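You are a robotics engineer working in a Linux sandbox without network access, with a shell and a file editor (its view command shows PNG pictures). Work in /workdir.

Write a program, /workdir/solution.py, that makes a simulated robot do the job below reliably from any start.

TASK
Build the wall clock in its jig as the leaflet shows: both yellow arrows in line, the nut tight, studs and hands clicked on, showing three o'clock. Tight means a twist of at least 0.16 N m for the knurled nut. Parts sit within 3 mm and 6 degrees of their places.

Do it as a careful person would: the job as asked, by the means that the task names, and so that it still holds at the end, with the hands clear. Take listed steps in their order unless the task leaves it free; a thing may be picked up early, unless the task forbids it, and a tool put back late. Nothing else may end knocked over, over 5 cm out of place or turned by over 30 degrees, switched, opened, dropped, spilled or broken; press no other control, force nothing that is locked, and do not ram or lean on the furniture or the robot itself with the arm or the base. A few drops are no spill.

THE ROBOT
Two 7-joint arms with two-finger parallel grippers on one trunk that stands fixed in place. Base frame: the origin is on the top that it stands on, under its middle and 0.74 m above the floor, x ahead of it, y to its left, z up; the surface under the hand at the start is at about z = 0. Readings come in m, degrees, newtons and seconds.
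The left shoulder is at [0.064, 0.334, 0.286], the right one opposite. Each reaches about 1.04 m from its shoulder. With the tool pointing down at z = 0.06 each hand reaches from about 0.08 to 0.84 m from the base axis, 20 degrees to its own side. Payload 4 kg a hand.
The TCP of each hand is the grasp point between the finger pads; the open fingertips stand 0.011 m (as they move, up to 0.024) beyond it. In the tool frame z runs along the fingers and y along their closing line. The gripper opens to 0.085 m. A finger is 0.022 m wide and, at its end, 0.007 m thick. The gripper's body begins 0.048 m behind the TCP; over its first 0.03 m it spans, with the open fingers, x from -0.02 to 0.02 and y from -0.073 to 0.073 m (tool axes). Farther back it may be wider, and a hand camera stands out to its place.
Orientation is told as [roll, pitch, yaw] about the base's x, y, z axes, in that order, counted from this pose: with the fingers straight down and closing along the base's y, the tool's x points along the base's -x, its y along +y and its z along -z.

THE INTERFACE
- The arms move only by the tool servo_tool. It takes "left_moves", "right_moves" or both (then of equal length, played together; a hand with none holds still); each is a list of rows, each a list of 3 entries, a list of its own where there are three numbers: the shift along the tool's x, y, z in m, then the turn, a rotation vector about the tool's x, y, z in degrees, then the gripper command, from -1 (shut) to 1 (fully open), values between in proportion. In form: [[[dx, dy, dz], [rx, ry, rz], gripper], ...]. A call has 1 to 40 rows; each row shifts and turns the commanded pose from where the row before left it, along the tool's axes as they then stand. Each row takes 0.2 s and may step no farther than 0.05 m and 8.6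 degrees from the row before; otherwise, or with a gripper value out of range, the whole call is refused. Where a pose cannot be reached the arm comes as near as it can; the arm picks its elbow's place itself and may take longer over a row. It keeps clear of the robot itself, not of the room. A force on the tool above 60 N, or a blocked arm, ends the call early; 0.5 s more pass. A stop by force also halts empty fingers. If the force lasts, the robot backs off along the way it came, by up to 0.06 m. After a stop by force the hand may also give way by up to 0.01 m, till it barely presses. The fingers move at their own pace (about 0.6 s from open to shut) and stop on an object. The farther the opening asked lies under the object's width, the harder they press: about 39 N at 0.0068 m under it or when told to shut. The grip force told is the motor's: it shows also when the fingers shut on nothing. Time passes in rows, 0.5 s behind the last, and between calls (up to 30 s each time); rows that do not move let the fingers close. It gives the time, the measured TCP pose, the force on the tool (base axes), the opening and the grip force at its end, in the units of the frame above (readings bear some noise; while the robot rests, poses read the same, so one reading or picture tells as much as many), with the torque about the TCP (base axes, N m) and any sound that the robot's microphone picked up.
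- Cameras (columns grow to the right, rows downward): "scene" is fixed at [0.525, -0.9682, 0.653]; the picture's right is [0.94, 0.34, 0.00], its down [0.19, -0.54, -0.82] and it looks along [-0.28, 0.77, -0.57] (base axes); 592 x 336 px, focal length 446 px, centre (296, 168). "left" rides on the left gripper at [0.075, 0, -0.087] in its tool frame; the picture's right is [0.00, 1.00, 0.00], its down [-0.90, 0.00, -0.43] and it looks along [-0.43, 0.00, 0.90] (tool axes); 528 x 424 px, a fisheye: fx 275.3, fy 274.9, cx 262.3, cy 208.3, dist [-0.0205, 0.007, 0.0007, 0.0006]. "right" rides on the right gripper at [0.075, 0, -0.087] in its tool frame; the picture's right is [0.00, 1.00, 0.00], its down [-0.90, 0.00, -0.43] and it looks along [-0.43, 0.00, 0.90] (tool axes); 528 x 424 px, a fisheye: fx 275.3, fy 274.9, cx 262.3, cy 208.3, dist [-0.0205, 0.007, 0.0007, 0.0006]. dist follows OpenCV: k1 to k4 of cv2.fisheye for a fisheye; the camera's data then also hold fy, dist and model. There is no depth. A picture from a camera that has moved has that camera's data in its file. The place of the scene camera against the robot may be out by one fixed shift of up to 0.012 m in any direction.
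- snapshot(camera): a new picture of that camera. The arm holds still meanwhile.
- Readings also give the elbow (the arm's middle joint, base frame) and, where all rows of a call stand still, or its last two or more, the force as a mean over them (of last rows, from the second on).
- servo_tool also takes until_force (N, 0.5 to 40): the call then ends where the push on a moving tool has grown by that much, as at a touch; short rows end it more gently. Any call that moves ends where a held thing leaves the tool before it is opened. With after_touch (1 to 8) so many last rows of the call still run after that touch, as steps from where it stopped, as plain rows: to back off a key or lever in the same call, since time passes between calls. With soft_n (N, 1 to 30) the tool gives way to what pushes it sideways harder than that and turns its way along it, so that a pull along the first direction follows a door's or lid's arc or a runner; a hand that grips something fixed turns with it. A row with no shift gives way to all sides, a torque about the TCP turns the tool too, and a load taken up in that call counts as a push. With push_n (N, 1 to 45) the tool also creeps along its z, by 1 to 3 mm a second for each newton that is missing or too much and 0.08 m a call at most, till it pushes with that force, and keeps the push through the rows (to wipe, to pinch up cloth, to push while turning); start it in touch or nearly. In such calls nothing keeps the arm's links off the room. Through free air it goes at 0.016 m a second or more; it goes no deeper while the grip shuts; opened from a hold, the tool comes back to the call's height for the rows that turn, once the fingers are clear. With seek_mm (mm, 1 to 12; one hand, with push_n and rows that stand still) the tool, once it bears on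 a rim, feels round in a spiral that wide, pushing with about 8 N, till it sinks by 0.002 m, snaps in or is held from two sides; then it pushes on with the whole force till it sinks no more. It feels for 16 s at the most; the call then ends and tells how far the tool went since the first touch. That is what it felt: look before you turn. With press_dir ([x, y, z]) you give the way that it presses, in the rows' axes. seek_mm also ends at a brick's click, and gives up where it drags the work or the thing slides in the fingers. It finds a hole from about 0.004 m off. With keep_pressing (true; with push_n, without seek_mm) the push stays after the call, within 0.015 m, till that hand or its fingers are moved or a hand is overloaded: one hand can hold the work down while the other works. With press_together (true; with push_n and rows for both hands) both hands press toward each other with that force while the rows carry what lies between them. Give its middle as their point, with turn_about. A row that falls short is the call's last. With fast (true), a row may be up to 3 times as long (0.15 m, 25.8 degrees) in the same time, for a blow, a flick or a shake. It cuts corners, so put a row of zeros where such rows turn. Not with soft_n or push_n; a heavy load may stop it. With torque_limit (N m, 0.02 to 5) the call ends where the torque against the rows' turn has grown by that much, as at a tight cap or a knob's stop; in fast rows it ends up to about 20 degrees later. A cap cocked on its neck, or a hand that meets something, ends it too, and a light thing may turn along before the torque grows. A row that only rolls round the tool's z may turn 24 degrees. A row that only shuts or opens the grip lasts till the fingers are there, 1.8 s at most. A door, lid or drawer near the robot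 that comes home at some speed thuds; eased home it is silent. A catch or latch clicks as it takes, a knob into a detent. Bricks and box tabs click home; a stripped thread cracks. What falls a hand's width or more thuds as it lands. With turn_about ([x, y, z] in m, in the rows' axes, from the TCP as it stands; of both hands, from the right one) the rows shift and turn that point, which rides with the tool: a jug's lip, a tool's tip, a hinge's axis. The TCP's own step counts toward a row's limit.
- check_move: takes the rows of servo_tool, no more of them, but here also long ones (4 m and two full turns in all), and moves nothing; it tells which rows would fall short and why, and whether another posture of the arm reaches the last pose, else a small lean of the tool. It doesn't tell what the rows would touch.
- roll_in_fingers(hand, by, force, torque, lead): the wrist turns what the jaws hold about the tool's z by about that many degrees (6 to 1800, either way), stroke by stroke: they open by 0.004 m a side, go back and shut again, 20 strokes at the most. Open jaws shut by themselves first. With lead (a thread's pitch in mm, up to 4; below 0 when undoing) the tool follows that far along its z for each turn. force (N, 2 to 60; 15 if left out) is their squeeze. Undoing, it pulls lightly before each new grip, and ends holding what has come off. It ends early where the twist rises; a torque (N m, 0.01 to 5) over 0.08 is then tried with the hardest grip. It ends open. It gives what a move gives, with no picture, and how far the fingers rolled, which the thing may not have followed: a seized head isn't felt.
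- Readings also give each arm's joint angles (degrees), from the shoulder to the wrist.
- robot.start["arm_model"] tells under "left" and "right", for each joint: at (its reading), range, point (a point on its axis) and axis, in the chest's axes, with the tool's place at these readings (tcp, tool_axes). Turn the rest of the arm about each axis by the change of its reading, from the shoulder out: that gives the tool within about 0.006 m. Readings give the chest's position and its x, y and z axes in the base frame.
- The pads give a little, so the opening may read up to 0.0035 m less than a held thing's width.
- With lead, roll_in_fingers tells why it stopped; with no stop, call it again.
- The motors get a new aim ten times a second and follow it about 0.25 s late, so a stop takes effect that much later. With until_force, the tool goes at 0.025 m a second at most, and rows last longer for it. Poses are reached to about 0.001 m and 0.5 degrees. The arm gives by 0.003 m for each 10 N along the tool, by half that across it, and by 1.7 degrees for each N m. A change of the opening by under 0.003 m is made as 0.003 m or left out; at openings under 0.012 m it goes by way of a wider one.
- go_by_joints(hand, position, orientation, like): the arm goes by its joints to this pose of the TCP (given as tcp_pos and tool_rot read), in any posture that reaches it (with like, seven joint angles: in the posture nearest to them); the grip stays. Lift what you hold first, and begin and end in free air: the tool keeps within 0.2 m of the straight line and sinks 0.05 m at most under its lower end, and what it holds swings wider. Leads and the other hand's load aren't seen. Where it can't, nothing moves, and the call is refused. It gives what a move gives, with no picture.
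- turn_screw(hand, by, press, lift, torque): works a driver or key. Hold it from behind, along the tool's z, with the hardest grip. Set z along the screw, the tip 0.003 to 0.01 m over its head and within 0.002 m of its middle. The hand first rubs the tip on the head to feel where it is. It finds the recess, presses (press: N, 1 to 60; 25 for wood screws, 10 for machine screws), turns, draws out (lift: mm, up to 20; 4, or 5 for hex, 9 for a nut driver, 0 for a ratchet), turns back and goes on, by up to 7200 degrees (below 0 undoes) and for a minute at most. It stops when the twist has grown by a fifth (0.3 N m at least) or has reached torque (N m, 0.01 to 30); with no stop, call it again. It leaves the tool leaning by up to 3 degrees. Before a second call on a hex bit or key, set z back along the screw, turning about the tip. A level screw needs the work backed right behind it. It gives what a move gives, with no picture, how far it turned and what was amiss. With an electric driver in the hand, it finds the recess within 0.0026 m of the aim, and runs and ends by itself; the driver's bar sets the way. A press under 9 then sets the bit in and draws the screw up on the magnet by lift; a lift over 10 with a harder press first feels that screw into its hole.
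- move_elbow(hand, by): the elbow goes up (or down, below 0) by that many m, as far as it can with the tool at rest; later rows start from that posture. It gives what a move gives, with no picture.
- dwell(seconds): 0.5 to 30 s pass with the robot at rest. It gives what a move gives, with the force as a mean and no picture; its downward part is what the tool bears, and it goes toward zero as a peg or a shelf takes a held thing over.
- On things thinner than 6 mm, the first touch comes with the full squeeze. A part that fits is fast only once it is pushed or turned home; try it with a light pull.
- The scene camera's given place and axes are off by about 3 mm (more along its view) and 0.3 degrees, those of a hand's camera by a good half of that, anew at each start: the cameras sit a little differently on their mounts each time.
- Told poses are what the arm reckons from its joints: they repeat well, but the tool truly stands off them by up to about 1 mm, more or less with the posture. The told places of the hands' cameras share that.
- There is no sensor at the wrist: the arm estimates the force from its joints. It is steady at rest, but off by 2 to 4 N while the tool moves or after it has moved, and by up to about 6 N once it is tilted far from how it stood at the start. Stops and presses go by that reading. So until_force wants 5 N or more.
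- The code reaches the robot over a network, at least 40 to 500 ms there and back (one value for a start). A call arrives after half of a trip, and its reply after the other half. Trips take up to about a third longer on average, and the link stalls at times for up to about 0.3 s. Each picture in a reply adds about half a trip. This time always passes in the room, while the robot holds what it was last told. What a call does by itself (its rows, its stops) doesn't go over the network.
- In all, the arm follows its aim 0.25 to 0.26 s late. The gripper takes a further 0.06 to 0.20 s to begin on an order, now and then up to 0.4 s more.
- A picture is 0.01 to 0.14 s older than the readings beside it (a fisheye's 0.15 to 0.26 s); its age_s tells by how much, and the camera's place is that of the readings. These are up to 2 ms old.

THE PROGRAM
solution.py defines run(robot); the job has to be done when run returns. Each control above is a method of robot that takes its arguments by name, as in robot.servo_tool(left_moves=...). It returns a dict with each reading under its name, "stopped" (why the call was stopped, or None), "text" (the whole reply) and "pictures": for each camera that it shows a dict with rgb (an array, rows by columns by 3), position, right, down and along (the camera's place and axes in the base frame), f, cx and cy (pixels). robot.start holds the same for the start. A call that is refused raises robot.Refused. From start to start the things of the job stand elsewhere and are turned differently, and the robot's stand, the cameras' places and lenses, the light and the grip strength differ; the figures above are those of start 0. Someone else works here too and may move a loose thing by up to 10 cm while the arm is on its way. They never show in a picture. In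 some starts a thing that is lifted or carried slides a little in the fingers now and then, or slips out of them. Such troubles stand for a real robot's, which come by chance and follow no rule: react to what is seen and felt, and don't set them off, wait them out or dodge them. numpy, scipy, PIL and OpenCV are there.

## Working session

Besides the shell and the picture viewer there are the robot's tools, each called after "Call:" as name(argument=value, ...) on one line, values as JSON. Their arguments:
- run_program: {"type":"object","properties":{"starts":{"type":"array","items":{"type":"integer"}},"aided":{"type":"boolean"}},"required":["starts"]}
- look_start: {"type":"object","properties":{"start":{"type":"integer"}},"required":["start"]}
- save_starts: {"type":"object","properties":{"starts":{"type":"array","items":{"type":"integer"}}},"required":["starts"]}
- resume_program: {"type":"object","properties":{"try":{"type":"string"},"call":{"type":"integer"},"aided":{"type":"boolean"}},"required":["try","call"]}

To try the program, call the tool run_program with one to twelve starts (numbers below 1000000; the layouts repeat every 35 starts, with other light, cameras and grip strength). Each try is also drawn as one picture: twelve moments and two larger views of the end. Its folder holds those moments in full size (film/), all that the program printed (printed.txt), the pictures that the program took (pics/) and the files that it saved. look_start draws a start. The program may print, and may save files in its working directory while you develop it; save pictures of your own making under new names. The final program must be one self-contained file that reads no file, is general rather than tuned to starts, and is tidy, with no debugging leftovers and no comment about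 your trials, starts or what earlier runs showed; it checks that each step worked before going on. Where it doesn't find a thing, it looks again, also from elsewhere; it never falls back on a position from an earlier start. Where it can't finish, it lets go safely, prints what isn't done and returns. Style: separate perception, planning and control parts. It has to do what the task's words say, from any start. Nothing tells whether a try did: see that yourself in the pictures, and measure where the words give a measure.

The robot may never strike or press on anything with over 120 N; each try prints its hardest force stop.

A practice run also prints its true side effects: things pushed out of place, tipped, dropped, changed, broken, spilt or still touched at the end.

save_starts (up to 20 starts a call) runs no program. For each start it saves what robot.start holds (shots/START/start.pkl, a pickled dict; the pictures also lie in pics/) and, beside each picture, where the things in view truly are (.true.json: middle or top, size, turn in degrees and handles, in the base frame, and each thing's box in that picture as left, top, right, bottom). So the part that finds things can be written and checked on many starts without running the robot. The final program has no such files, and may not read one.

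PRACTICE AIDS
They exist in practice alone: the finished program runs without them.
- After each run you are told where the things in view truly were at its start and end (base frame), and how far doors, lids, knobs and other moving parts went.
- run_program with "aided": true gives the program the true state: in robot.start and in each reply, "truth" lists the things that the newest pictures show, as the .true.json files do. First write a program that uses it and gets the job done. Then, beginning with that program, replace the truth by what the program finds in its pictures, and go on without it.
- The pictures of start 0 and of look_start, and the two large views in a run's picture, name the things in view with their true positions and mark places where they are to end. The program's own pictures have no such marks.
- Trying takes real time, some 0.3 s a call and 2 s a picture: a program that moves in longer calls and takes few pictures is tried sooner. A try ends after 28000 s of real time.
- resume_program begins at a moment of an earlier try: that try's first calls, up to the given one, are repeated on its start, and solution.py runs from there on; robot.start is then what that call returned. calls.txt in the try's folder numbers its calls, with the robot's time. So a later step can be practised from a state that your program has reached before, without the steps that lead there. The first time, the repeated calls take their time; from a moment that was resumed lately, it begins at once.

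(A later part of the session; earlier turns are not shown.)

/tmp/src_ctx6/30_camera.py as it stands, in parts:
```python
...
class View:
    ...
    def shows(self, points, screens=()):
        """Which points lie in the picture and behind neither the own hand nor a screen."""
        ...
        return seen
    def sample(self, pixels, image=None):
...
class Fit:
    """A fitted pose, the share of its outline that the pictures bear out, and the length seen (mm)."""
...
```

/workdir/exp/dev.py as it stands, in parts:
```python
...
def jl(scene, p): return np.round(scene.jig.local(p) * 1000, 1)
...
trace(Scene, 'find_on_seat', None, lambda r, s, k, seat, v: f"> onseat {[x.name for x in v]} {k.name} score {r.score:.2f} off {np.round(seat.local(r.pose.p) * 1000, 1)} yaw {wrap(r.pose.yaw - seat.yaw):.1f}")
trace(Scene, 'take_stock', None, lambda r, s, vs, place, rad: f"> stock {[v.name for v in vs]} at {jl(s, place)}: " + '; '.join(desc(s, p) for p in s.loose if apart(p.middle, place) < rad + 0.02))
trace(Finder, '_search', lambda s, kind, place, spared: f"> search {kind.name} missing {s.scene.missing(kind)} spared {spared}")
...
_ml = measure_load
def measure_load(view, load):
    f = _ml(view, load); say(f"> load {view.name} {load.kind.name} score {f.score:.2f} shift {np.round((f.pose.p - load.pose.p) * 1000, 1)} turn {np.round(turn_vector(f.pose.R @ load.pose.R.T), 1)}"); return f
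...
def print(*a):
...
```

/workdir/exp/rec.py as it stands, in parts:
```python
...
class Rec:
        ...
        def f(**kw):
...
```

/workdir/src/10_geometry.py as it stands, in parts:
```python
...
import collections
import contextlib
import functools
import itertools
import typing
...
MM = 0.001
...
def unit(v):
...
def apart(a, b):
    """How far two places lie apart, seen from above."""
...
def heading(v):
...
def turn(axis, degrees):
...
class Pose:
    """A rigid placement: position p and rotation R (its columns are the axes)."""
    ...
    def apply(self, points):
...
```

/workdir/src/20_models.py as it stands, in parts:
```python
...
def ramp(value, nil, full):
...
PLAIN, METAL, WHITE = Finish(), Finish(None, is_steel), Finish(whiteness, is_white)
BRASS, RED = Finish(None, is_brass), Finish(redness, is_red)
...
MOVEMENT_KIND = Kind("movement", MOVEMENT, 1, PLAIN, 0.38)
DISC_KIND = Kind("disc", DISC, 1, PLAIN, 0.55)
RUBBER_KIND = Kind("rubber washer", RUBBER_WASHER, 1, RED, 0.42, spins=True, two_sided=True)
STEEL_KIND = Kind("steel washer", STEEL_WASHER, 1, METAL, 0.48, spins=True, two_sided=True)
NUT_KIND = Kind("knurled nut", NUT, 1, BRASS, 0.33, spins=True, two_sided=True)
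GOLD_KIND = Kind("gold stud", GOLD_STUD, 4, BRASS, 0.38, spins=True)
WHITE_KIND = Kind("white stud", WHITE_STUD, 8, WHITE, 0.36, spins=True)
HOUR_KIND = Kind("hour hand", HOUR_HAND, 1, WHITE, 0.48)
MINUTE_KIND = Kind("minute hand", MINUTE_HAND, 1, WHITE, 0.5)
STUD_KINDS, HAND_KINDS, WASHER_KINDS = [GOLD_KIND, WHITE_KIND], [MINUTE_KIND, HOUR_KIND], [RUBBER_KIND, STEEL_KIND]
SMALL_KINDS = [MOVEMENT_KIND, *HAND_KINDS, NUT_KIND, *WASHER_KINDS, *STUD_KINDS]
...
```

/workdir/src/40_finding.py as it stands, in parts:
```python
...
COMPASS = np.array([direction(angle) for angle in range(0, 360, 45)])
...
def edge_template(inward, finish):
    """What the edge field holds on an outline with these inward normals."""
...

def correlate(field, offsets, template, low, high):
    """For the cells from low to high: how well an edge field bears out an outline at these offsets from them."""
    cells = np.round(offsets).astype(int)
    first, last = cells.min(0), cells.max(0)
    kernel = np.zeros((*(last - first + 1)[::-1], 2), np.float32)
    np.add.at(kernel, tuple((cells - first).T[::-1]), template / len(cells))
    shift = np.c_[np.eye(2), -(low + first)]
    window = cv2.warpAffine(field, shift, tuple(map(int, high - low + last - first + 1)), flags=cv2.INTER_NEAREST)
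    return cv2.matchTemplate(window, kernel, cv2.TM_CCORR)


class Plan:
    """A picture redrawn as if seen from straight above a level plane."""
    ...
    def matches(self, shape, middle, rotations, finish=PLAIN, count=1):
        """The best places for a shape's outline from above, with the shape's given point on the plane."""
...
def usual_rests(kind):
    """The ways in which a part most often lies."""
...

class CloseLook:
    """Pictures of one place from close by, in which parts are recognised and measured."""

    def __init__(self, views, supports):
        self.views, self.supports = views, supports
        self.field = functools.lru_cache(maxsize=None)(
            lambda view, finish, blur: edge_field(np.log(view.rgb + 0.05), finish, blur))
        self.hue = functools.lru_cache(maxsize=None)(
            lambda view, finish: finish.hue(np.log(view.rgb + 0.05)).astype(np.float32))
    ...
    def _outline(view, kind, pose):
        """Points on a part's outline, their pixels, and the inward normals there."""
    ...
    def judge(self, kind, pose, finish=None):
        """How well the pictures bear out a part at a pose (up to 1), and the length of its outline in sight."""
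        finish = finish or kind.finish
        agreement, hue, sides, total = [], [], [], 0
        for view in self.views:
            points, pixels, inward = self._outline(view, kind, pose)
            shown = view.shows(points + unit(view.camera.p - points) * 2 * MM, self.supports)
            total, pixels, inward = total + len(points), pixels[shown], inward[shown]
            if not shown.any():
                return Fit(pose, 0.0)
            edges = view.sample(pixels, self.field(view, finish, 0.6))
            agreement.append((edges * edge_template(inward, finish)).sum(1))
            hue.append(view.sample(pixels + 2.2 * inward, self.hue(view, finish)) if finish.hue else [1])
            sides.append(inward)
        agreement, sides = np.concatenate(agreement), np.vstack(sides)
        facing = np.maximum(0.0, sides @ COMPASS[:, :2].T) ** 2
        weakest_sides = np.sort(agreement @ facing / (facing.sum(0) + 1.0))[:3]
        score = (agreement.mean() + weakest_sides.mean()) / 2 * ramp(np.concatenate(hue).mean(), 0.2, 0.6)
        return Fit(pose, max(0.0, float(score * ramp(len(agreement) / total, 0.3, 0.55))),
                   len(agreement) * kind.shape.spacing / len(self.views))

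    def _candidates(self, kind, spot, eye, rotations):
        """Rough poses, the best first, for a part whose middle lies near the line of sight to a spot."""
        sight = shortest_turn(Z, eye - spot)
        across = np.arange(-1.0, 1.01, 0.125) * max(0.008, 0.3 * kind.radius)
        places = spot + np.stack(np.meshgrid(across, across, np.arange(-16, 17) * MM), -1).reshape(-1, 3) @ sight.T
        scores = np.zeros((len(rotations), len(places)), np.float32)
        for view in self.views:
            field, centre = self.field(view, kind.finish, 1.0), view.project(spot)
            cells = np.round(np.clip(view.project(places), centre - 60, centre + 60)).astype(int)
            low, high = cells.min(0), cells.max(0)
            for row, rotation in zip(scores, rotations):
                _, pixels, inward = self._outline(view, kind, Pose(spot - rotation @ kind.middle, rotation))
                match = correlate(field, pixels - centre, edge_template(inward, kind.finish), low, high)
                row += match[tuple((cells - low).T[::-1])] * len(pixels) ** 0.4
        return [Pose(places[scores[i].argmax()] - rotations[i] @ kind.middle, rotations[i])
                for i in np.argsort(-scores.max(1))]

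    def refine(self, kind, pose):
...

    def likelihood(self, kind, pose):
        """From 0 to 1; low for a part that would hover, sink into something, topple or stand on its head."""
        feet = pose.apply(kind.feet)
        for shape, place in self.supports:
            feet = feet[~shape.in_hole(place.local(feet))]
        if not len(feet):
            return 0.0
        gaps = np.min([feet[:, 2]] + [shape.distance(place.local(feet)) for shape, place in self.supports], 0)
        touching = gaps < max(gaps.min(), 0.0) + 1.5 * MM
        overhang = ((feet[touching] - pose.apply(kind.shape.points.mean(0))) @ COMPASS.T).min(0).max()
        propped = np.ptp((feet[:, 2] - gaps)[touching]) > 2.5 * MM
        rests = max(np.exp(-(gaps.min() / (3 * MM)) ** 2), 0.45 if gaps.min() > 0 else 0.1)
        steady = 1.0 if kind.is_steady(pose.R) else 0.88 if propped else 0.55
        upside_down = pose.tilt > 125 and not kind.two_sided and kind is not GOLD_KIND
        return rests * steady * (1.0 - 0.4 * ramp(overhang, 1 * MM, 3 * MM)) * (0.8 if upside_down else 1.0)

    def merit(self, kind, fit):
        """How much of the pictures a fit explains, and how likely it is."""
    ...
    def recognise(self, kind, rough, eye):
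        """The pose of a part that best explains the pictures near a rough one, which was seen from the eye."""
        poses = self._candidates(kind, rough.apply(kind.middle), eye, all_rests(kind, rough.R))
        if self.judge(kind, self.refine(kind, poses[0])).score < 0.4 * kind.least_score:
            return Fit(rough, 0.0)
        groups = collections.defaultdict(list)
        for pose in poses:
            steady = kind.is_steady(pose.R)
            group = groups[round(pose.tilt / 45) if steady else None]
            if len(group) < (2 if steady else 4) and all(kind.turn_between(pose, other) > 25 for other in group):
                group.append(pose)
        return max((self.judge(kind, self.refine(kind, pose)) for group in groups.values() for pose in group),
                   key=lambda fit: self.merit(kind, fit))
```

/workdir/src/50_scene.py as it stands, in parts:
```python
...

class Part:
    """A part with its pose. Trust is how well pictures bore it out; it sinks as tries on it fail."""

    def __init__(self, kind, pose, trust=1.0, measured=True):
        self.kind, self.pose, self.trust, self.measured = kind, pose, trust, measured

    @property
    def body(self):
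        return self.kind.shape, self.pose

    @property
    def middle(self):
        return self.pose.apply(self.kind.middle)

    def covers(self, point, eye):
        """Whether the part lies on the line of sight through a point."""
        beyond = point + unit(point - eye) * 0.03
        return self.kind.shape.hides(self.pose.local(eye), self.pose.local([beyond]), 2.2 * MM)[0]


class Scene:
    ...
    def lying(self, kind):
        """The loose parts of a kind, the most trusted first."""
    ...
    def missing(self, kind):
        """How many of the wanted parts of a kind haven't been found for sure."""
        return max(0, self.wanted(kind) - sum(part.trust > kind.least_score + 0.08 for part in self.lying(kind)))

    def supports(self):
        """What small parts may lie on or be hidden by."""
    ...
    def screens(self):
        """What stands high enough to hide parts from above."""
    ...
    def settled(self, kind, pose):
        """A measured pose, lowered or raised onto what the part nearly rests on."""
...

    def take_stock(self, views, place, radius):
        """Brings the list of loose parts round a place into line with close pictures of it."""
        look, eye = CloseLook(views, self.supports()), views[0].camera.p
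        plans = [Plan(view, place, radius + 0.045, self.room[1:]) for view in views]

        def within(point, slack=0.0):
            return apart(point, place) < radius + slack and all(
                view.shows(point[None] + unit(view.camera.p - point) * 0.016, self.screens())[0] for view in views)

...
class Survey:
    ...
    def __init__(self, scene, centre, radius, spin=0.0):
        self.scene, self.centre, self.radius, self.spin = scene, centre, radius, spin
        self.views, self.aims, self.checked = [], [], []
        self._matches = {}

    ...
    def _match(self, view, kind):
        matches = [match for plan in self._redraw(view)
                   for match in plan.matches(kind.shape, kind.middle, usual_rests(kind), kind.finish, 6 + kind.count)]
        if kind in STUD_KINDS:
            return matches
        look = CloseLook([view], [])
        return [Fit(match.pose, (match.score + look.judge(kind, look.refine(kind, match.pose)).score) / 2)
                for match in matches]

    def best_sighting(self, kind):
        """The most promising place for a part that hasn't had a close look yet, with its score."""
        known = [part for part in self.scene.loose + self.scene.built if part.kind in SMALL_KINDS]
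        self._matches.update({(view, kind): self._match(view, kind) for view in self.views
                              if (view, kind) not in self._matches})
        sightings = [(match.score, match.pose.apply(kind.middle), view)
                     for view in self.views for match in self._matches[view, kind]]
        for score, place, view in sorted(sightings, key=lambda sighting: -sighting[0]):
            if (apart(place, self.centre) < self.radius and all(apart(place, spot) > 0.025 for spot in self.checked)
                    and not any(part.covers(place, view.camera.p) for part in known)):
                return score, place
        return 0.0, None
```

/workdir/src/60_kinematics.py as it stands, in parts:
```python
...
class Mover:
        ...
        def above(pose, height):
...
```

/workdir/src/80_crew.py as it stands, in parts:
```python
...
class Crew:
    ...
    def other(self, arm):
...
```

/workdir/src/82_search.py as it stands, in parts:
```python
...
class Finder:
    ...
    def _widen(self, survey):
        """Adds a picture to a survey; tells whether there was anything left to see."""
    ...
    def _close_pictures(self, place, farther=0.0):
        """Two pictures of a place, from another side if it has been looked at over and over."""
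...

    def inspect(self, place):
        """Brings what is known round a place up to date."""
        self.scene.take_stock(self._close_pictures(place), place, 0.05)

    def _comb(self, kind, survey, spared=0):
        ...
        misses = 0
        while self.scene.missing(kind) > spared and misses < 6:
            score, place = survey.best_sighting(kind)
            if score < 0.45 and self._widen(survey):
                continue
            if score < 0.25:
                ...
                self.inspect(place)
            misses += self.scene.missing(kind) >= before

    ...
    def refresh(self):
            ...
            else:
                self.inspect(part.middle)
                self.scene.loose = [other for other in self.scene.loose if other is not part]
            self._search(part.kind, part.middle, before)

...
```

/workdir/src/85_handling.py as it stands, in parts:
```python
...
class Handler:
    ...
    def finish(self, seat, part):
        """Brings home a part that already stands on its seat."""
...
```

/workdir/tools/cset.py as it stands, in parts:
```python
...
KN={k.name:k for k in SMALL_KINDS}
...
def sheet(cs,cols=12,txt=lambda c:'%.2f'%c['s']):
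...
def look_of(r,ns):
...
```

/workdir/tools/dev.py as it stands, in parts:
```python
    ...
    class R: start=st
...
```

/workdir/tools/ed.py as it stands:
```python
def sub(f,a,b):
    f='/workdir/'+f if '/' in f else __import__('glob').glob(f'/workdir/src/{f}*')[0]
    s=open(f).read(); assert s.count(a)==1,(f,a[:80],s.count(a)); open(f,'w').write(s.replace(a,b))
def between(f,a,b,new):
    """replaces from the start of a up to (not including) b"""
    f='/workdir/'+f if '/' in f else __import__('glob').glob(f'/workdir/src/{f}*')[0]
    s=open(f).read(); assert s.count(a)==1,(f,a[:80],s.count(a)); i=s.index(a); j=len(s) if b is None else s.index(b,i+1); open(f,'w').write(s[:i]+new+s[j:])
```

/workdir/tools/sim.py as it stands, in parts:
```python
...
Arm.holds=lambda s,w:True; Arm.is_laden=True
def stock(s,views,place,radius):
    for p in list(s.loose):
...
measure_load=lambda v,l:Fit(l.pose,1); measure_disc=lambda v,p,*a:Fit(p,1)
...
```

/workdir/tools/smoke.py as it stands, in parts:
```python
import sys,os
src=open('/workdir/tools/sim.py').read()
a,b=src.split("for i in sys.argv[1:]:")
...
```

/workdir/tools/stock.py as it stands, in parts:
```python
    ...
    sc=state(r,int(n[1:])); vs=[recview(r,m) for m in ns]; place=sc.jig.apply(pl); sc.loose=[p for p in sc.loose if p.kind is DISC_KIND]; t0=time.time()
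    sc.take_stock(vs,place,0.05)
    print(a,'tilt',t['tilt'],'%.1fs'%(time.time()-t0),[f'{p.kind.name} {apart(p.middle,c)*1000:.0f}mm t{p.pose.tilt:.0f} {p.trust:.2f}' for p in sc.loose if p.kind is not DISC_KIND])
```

```bash
cd /workdir; cat > /tmp/e8.py <<'EOF'
exec(open('/workdir/tools/ed.py').read())
between('40','''        finish = finish or kind.finish
''','''    def _candidates(''','''        finish = finish or kind.finish
        findings, total = [], 0
        for view in self.views:
            points, pixels, inward = self._outline(view, kind, pose)
            shown = view.shows(points + unit(view.camera.p - points) * 2 * MM, self.supports)
            total, pixels, inward = total + len(points), pixels[shown], inward[shown]
            if not shown.any():
                return Fit(pose, 0.0)
            inside, outside = pixels + 1.7 * inward, pixels - 2.2 * inward
            agreement = (view.sample(pixels, self.field(view, finish, 0.6)) * edge_template(inward, finish)).sum(1)
            contrast = colour_gap(*(np.log(view.sample(side) + 0.05) for side in (inside, outside)))
            hue = view.sample(inside, self.hue(view, finish)) if finish.hue else np.ones(len(inside))
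            findings.append(np.c_[agreement, ramp(contrast, 0.0, 0.3), hue, inward])
        findings = np.vstack(findings)
        facing = np.maximum(0.0, findings[:, 3:] @ COMPASS[:, :2].T) ** 2
        agreement, _, hue = findings[:, :3].mean(0)
        least_agreement, least_contrast = np.sort(findings[:, :2].T @ facing / (facing.sum(0) + 1.0))[:, :3].mean(1)
        score = ((agreement + least_agreement) / 2 * ramp(least_contrast, 0.3, 0.78) * ramp(hue, 0.2, 0.6)
                 * ramp(len(findings) / total, 0.3, 0.55))
        return Fit(pose, max(0.0, float(score)), len(findings) * kind.shape.spacing / len(self.views))

''')
sub('40','''def correlate(field''','''def colour_gap(first, second):
    """How different two colours look; a change of hue counts for more than one of shade."""
    shade = (first - second).mean(-1)
    return np.hypot(shade, 3.0 * np.linalg.norm(first - second - shade[..., None], axis=-1))


def correlate(field''')
EOF
python3 /tmp/e8.py; cat > /tmp/a.py <<'EOF'
exec(open('/workdir/tools/cset.py').read())
for c in C:
    look=look_of(c['r'],tuple(c['ns'])); f=look.judge(c['k'],c['pose']); c['s2']=f.score*look.likelihood(c['k'],c['pose'])**0.2; c['m']=look.merit(c['k'],f)
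for k in list(KN)[1:]:
    print(k,KN[k].least_score)
    for lab in (1,2,0,3):
        s=np.sort([c['s2'] for c in C if c['kind']==k and c['lab']==lab]); ps=np.array([c['ps'] for c in C if c['kind']==k and c['lab']==lab])
        if len(s): print('   ',lab,len(s),np.round(s[:8] if lab==1 else s[::-1][:10],2),'plan',np.round(np.percentile(ps,[0,3,10,50] if lab==1 else [50,80,95,100]),2))
G=collections.defaultdict(list)
for c in C:
    if c['lab'] in (1,2): G[c['r'],c['ns'][0],c['kind'],tuple(np.round(c['pose'].apply(c['k'].middle)[:2]/0.03))].append(c)
bad=[max(g,key=lambda c:c['m']) for g in G.values()]; bad=[c for c in bad if c['lab']==2]; print(len(G),[(c['i'],c['kind'][:3],c['tt'],round(c['pose'].tilt),round(c['s2'],2)) for c in bad])
fp=sorted([c for c in C if c['lab']==0],key=lambda c:-c['s2']/c['k'].least_score)[:12]
sheet(bad+fp,14,lambda c:c['kind'][:2]+'%.2f'%c['s2'])
EOF
python3 /tmp/a.py
```

```text
minute hand 0.5
    1 27 [0.54 0.56 0.66 0.67 0.68 0.7  0.7  0.7 ] plan [0.5  0.51 0.54 0.57]
    2 1 [0.42] plan [0.44 0.44 0.44 0.44]
    0 18 [0.27 0.1  0.1  0.07 0.07 0.06 0.04 0.04 0.01 0.  ] plan [0.46 0.51 0.53 0.53]
    3 7 [0.33 0.26 0.2  0.18 0.18 0.12 0.09] plan [0.45 0.45 0.47 0.48]
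hour hand 0.48
    1 27 [0.64 0.67 0.68 0.68 0.69 0.7  0.71 0.73] plan [0.53 0.53 0.55 0.57]
    0 30 [0.25 0.24 0.22 0.21 0.15 0.14 0.13 0.13 0.07 0.05] plan [0.46 0.48 0.53 0.57]
    3 32 [0.53 0.51 0.5  0.5  0.49 0.49 0.47 0.46 0.46 0.46] plan [0.53 0.57 0.62 0.62]
knurled nut 0.33
    1 15 [0.56 0.56 0.56 0.57 0.59 0.59 0.62 0.63] plan [0.62 0.63 0.64 0.71]
    0 5 [0.15 0.14 0.12 0.1  0.  ] plan [0.33 0.37 0.37 0.38]
    3 26 [0.21 0.19 0.18 0.1  0.09 0.09 0.08 0.08 0.08 0.08] plan [0.31 0.34 0.36 0.39]
rubber washer 0.42
    1 20 [0.61 0.62 0.62 0.63 0.63 0.64 0.65 0.65] plan [0.   0.38 0.69 0.75]
steel washer 0.48
    1 30 [0.67 0.69 0.7  0.7  0.7  0.7  0.7  0.7 ] plan [0.6  0.62 0.63 0.68]
    0 84 [0.37 0.36 0.35 0.34 0.33 0.33 0.32 0.32 0.3  0.3 ] plan [0.36 0.4  0.46 0.54]
    3 120 [0.36 0.35 0.32 0.32 0.28 0.28 0.27 0.27 0.26 0.26] plan [0.37 0.4  0.44 0.6 ]
gold stud 0.38
    1 70 [0.22 0.37 0.42 0.44 0.46 0.47 0.48 0.48] plan [0.35 0.41 0.46 0.51]
    2 1 [0.41] plan [0.4 0.4 0.4 0.4]
    0 1 [0.] plan [0.39 0.39 0.39 0.39]
    3 16 [0.4  0.39 0.37 0.35 0.34 0.34 0.33 0.32 0.31 0.3 ] plan [0.36 0.37 0.39 0.39]
white stud 0.36
    1 141 [0.23 0.29 0.29 0.34 0.36 0.36 0.37 0.37] plan [0.   0.47 0.56 0.64]
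    2 22 [0.55 0.55 0.46 0.46 0.44 0.35 0.35 0.35 0.34 0.32] plan [0.35 0.56 0.69 0.74]
    0 400 [0.31 0.21 0.19 0.16 0.16 0.16 0.16 0.16 0.15 0.15] plan [0.38 0.42 0.47 0.56]
    3 209 [0.63 0.61 0.61 0.61 0.6  0.59 0.57 0.56 0.56 0.55] plan [0.39 0.44 0.48 0.61]
342 [(70, 'whi', 90, 100, np.float64(0.46)), (226, 'whi', 107, 106, np.float64(0.35)), (259, 'whi', 90, 90, np.float64(0.06)), (263, 'whi', 180, 0, np.float64(0.46)), (290, 'whi', 90, 143, np.float64(0.22)), (335, 'whi', 90, 90, np.float64(0.21)), (401, 'whi', 90, 32, np.float64(0.01)), (410, 'whi', 90, 104, np.float64(0.44)), (518, 'whi', 0, 127, np.float64(0.29)), (563, 'whi', 90, 0, np.float64(0.55)), (641, 'whi', 90, 71, np.float64(0.32)), (1079, 'gol', 0, 16, np.float64(0.41)), (1242, 'whi', 90, 134, np.float64(0.11))]
```

View /workdir/v/a.png

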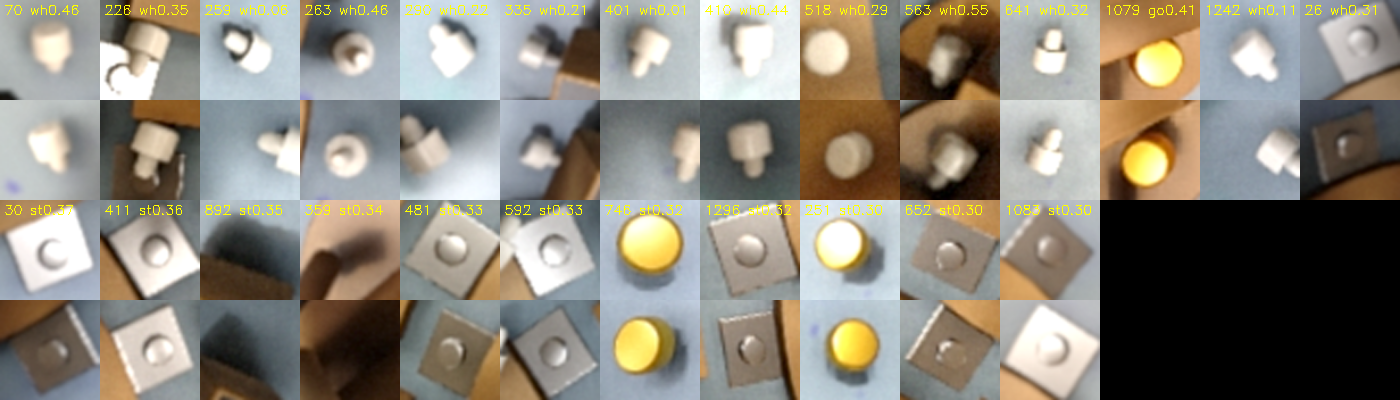

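```bash
cd /workdir; cat > /tmp/e9.py <<'EOF'
exec(open('/workdir/tools/ed.py').read())
sub('20','METAL, 0.48,','METAL, 0.41,'); sub('20','4, BRASS, 0.38,','4, BRASS, 0.27,'); sub('20','8, WHITE, 0.36,','8, WHITE, 0.28,')
sub('20','HOUR_HAND, 1, WHITE, 0.48','HOUR_HAND, 1, WHITE, 0.44'); sub('20','MINUTE_HAND, 1, WHITE, 0.5','MINUTE_HAND, 1, WHITE, 0.42')
sub('40','''        return max((self.judge(kind, self.refine(kind, pose)) for group in groups.values() for pose in group),
                   key=lambda fit: self.merit(kind, fit))
''','''        merit = functools.partial(self.merit, kind)
        best = max((self.judge(kind, self.refine(kind, pose)) for group in groups.values() for pose in group), key=merit)
        variants = steady_variants(kind, best.pose) if kind.spins else []
        return max([best, *(self.judge(kind, self.refine(kind, pose)) for pose in variants)], key=merit)
''')
sub('40','''class CloseLook:''','''def steady_variants(kind, pose):
    """The steady poses of a round part whose thickest portion lies where it does in a given pose."""
    centre = Z * kind.shape.high[2] / 2
    rotations = [turn(Z, heading(pose.axis) + back) @ turn(Y, tilt) for tilt, back in ((0, 0), (90, 0), (90, 180), (180, 0))]
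    return [Pose(pose.apply(centre) - rotation @ centre, rotation) for rotation in rotations]


class CloseLook:''')
between('50','''    def take_stock(self''','''def measure_load(''','''    def take_stock(self, views, place, radius, hints=()):
        """Brings the list of loose parts round a place into line with close pictures of it.

        Hints are parts that may lie there, roughly as given.
        """
        look, eye = CloseLook(views, self.supports()), views[0].camera.p
        plans = [Plan(view, place, radius + 0.045, self.room[1:]) for view in views]

        def within(point, slack=0.0):
            return apart(point, place) < radius + slack and all(
                view.shows(point[None] + unit(view.camera.p - point) * 0.016, self.screens())[0] for view in views)

        def fits_for(kind, others):
            """Fits for the parts of a kind that were known or hinted at, and for those that show from above."""
            fits = [look.judge(kind, look.refine(kind, part.pose)) for part in stale if part.kind is kind]
            leads = [(match.score, match.pose, plan.view) for plan in plans
                     for match in plan.matches(kind.shape, kind.middle, usual_rests(kind), kind.finish, kind.count + 2)
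                     if match.score > 0.3 and within(match.pose.apply(kind.middle), 0.008)]
            leads += [(0.0, part.pose, views[0]) for part in hints if part.kind is kind]
            for score, pose, view in sorted(leads, key=lambda lead: -lead[0]):
                if not any(part.covers(pose.apply(kind.middle), view.camera.p) for part in others) and (
                        score == 0.0 or look.glimpse(kind, pose, view) > 0.5 * kind.least_score):
                    fits.append(look.recognise(kind, pose, view.camera.p))
                    others = others + [Part(kind, fits[-1].pose)] * (fits[-1].score > kind.least_score + SURE)
            return fits

        stale = [part for part in self.loose if part.kind is not DISC_KIND and within(part.middle)]
        self.loose = [part for part in self.loose if part not in stale]
        taken = [part for part in self.loose + self.built if part.kind not in (DISC_KIND, MOVEMENT_KIND)]
        taken += self.lying(MOVEMENT_KIND)
        found = []
        for kind in filter(self.missing, SMALL_KINDS):
            plain = [part for _, part in found if part.trust > 0.55 and part.kind.radius > 1.3 * kind.radius]
            for fit in fits_for(kind, taken + plain):
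                trust = fit.score * look.likelihood(kind, fit.pose) ** 0.2
                if trust > kind.least_score:
                    found.append((look.merit(kind, fit), Part(kind, self.settled(kind, fit.pose), trust)))
        for _, part in sorted(found, key=lambda entry: -entry[0]):
            if not any(part.covers(other.middle, eye) or other.covers(part.middle, eye) for other in taken):
                taken.append(part)
                self.loose.append(part)


''')
sub('50','part.trust > kind.least_score + 0.08','part.trust > kind.least_score + SURE')
sub('50','''class Part:''','''SURE = 0.08


class Part:''')
sub('40','''    def likelihood(self''','''    def glimpse(self, kind, pose, view):
        """How well one picture alone bears out a part near a rough pose."""
        single = copy.copy(self)
        single.views = [view]
        return single.judge(kind, single.refine(kind, pose)).score

    def likelihood(self''')
sub('10','import contextlib\n','import contextlib\nimport copy\n')
between('50','''        if kind in STUD_KINDS:
            return matches''','''    def best_sighting''','''        look = CloseLook([view], [])
        return [Fit(match.pose, (match.score + look.glimpse(kind, match.pose, view)) / 2) for match in matches]

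''')
between('50','''        """The most promising place for a part''',None,'''        """The most promising sighting of a kind that hasn't had a close look yet, as a part; nil trust if none."""
        known = [part for part in self.scene.loose + self.scene.built if part.kind in SMALL_KINDS]
        self._matches.update({(view, kind): self._match(view, kind) for view in self.views
                              if (view, kind) not in self._matches})
        sightings = [(Part(kind, match.pose, match.score), view) for view in self.views
                     for match in self._matches[view, kind]]
        for part, view in sorted(sightings, key=lambda sighting: -sighting[0].trust):
            if (apart(part.middle, self.centre) < self.radius
                    and all(apart(part.middle, spot) > 0.02 for spot in self.checked[kind])
                    and not any(other.covers(part.middle, view.camera.p) for other in known)):
                return part
        return Part(kind, Pose(), 0.0)
''')
sub('50','self.views, self.aims, self.checked = [], [], []','self.views, self.aims, self.checked = [], [], collections.defaultdict(list)')
sub('82','''    def inspect(self, place):
        """Brings what is known round a place up to date."""
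        self.scene.take_stock(self._close_pictures(place), place, 0.05)''','''    def inspect(self, place, hints=()):
        """Brings what is known round a place up to date."""
        self.scene.take_stock(self._close_pictures(place), place, 0.05, hints)''')
between('82','''            score, place = survey.best_sighting(kind)''','''            misses +=''','''            sighting = survey.best_sighting(kind)
            if sighting.trust < 0.42 and self._widen(survey):
                continue
            if sighting.trust < 0.17:
                return
            before = self.scene.missing(kind)
            survey.checked[kind].append(sighting.middle)
            with contextlib.suppress(Setback):
                self.inspect(sighting.middle, [sighting])
''')
sub('82','''                self.inspect(part.middle)
''','''                self.inspect(part.middle, [part])
''')
sub('exp/dev.py','lambda r, s, vs, place, rad:','lambda r, s, vs, place, rad, hints:')
sub('exp/dev.py','''at {jl(s, place)}: " + ''','''at {jl(s, place)}: {[f'{h.kind.name[:4]} {h.trust:.2f}' for h in hints]} " + ''')
sub('tools/sim.py','def stock(s,views,place,radius):','def stock(s,views,place,radius,hints):')
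sub('tools/stock.py','sc.take_stock(vs,place,0.05)','''R=np.eye(3) if kind.spins else turn(Z,t['yaw']+90); sc.take_stock(vs,place,0.05,[Part(kind,Pose(place-R@kind.middle,R))] if apart(place,c)<0.012 else [])''')
EOF
python3 /tmp/e9.py; export OMP_NUM_THREADS=1; python3 tools/stock.py 0:v0229:steel 0:v0340:steel 2:v0356:steel 23:v0456:steel 23:v0480:steel 6:v0081:minute 6:v0087:minute 6:v0255:minute 6:v0131:steel > /tmp/o1 & python3 tools/stock.py 18:v0106:gold 2:v0125:gold 12:v0107:gold 12:v0753:gold 1:v0126:white 1:v0194:white 12:v0235:white 16:v0141:white 12:v0133:white 6:v0262:white; wait; cat /tmp/o1
```

```text
18:v0106:gold tilt 45 4.8s ['gold stud 32mm t0 0.62']
2:v0125:gold tilt 0 4.7s ['gold stud 1mm t16 0.41']
12:v0107:gold tilt 90 4.0s ['gold stud 1mm t90 0.38']
12:v0753:gold tilt 90 5.3s ['white stud 62mm t90 0.47', 'gold stud 1mm t90 0.33']
1:v0126:white tilt 90 3.6s ['white stud 1mm t90 0.30']
1:v0194:white tilt 90 4.6s ['white stud 47mm t90 0.49', 'white stud 1mm t90 0.36']
12:v0235:white tilt 90 4.8s ['white stud 0mm t90 0.36']
16:v0141:white tilt 90 5.1s ['gold stud 54mm t0 0.57', 'white stud 1mm t90 0.29']
12:v0133:white tilt 180 3.6s ['white stud 1mm t0 0.47']
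0:v0229:steel tilt 56 8.3s ['hour hand 49mm t0 0.77', 'steel washer 1mm t57 0.51']
0:v0340:steel tilt 56 7.2s ['hour hand 50mm t0 0.75', 'steel washer 1mm t57 0.55']
2:v0356:steel tilt 55 7.7s ['knurled nut 49mm t0 0.74', 'hour hand 42mm t0 0.77']
23:v0456:steel tilt 43 8.1s ['hour hand 41mm t0 0.75', 'knurled nut 61mm t0 0.67', 'steel washer 1mm t46 0.48']
23:v0480:steel tilt 43 8.0s ['hour hand 41mm t0 0.79', 'steel washer 1mm t46 0.47', 'gold stud 58mm t0 0.31']
6:v0081:minute tilt 90 15.5s ['white stud 44mm t0 0.78', 'hour hand 54mm t0 0.68', 'minute hand 0mm t90 0.54']
6:v0087:minute tilt 90 11.2s ['white stud 44mm t0 0.71', 'white stud 29mm t148 0.47']
6:v0255:minute tilt 90 7.8s ['hour hand 54mm t0 0.71', 'white stud 30mm t180 0.29']
6:v0131:steel tilt 0 11.1s ['hour hand 49mm t0 0.78', 'rubber washer 52mm t180 0.81', 'steel washer 1mm t0 0.72', 'knurled nut 57mm t0 0.57']Traceback (most recent call last):
  File "/workdir/tools/stock.py", line 3, in <module>
    r,n,name=a.split(':'); r='025_start'+r if '_' not in r else r; ns,pl=pair_of(r,n); t=thing_of(r,n,name); c=np.array(t['centre']); kind=TN[t['name']]
                                                                         ~~~~~~~^^^^^
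  File "<string>", line 4, in pair_of
StopIteration
```

```bash
cd /workdir && ls && wc -l src/* && ls tools exp && ls -d tries/* 2>/dev/null | tail -5
```

```text
exp
pics
runs
shots
solution.py
src
start0
tools
v
   272 src/10_geometry.py
   200 src/20_models.py
   173 src/30_camera.py
   261 src/40_finding.py
   253 src/50_scene.py
   311 src/60_kinematics.py
   427 src/65_grasps.py
   166 src/70_control.py
   135 src/80_crew.py
   150 src/82_search.py
   347 src/85_handling.py
   100 src/90_job.py
  2795 total
exp:
a1.py
a10.py
a11.py
a2.py
a3.py
a4.py
a5.py
a6.py
a7.py
a8.py
a9.py
b1.py
base.py
dev.py
e1.py
e2.py
e3.py
e4.py
kin.py
lab.py
rec.py
scatter.py

tools:
build.py
cands.py
cases.py
cset.py
data.py
dev.py
ed.py
ev.sh
fake.py
inv.py
ld.py
lg.sh
loads.py
loads2.py
lq.sh
miss.py
mont.py
sb.sh
sim.py
smoke.py
stage.py
stock.py
t2.py
truth.py
```

```bash
cd /workdir && cat src/90_job.py
```

```text
# ======================================================================================
# The job
# ======================================================================================

class Job:
    """The leaflet's steps, each one tried until it has been seen or felt to work."""

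    MOST_MOVES = 16

    def __init__(self, robot):
        self.scene = Scene()
        self.crew = Crew(Rig(robot), self.scene)
        self.finder, self.handler = Finder(self.crew), Handler(self.crew)
        self.planner = self.handler.planner
        self.todo = leaflet_steps(self.scene)

    def _persist(self, move, *arguments):
        """Repeats a move until it tells that its step is done, getting clear after each setback."""
        moves, troubled = 0, False
        while moves < self.MOST_MOVES:
            try:
                if troubled:
                    self.handler.recover()
                    troubled = False
                if move(*arguments):
                    return
                moves += 1
            except Setback as setback:
                print(f"Setback: {setback}.")
                moves, troubled = moves + setback.weight, True
        raise Setback("too many tries")

    def _set_aside(self, parts):
        """Moves one of some parts to a freer spot, if possible one that gets nearer to upright by that."""
        errands = [(part, rest) for part in parts for rest in ways_to_rest(self.scene, part)]
        transfer = self.planner.transfer(sorted(errands, key=lambda errand: errand[1].tilt is None))
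        if transfer is None:
            return any(map(self.handler.shove, parts))
        self.handler.carry_out(transfer)
        return True

    def _clear_jig(self):
        """Takes one stray part from where the disc would cover it; tells whether none is left."""
        self.finder.refresh()
        return not self._set_aside([part for part in self.scene.loose if part.kind not in (MOVEMENT_KIND, DISC_KIND)
                                    and apart(part.middle, self.scene.jig.p) < JIG_SHADOW])

    def _install(self, seat):
        """Makes one move toward filling a seat; tells whether it is filled."""
        parts = self.finder.parts(seat.kind)
        if seat.kind is DISC_KIND:
            DiscCarrier(self.crew).carry(parts[0], seat)
            return True
        for part in filter(seat.bears, parts):
            self.handler.finish(seat, part)
            return True
        errands = [(part, seat) for part in parts]
        transfer = seat.kind is NUT_KIND and self.planner.transfer(errands, [self.crew.right])
        transfer = transfer or self.planner.transfer(errands)
        if transfer is not None:
            self.handler.carry_out(transfer)
            return True
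        neighbours = [part for part in self.scene.loose
                      if part.kind is not DISC_KIND and 0 < apart(part.middle, parts[0].middle) < 0.07]
        if not self._set_aside(parts) and not self._set_aside(neighbours):
            parts[0].measured = False
            raise Setback(f"no hand gets at the {seat.kind.name}")
        return False

    def prepare(self):
        self._persist(self.finder.find_jig)
        self._persist(self.finder.take_inventory)
        with contextlib.suppress(Setback):
            self._persist(self._clear_jig)

    def build(self):
        while self.todo:
            self._persist(self._install, self.todo[0])
            self.todo.pop(0)

    def withdraw(self):
        """Sets down what the hands hold and takes them clear of the work."""
        for step in (self.handler.recover, *(functools.partial(self.crew.park, arm) for arm in self.crew.arms())):
            try:
                step()
            except Setback as setback:
                print(f"Setback: {setback}.")


def run(robot):
    job = Job(robot)
    try:
        job.prepare()
        job.build()
    except Setback as setback:
        print(f"Giving up: {setback}.")
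    job.withdraw()
    print("Not done: " + ", ".join(seat.name for seat in job.todo) if job.todo else "The clock is built.")
```

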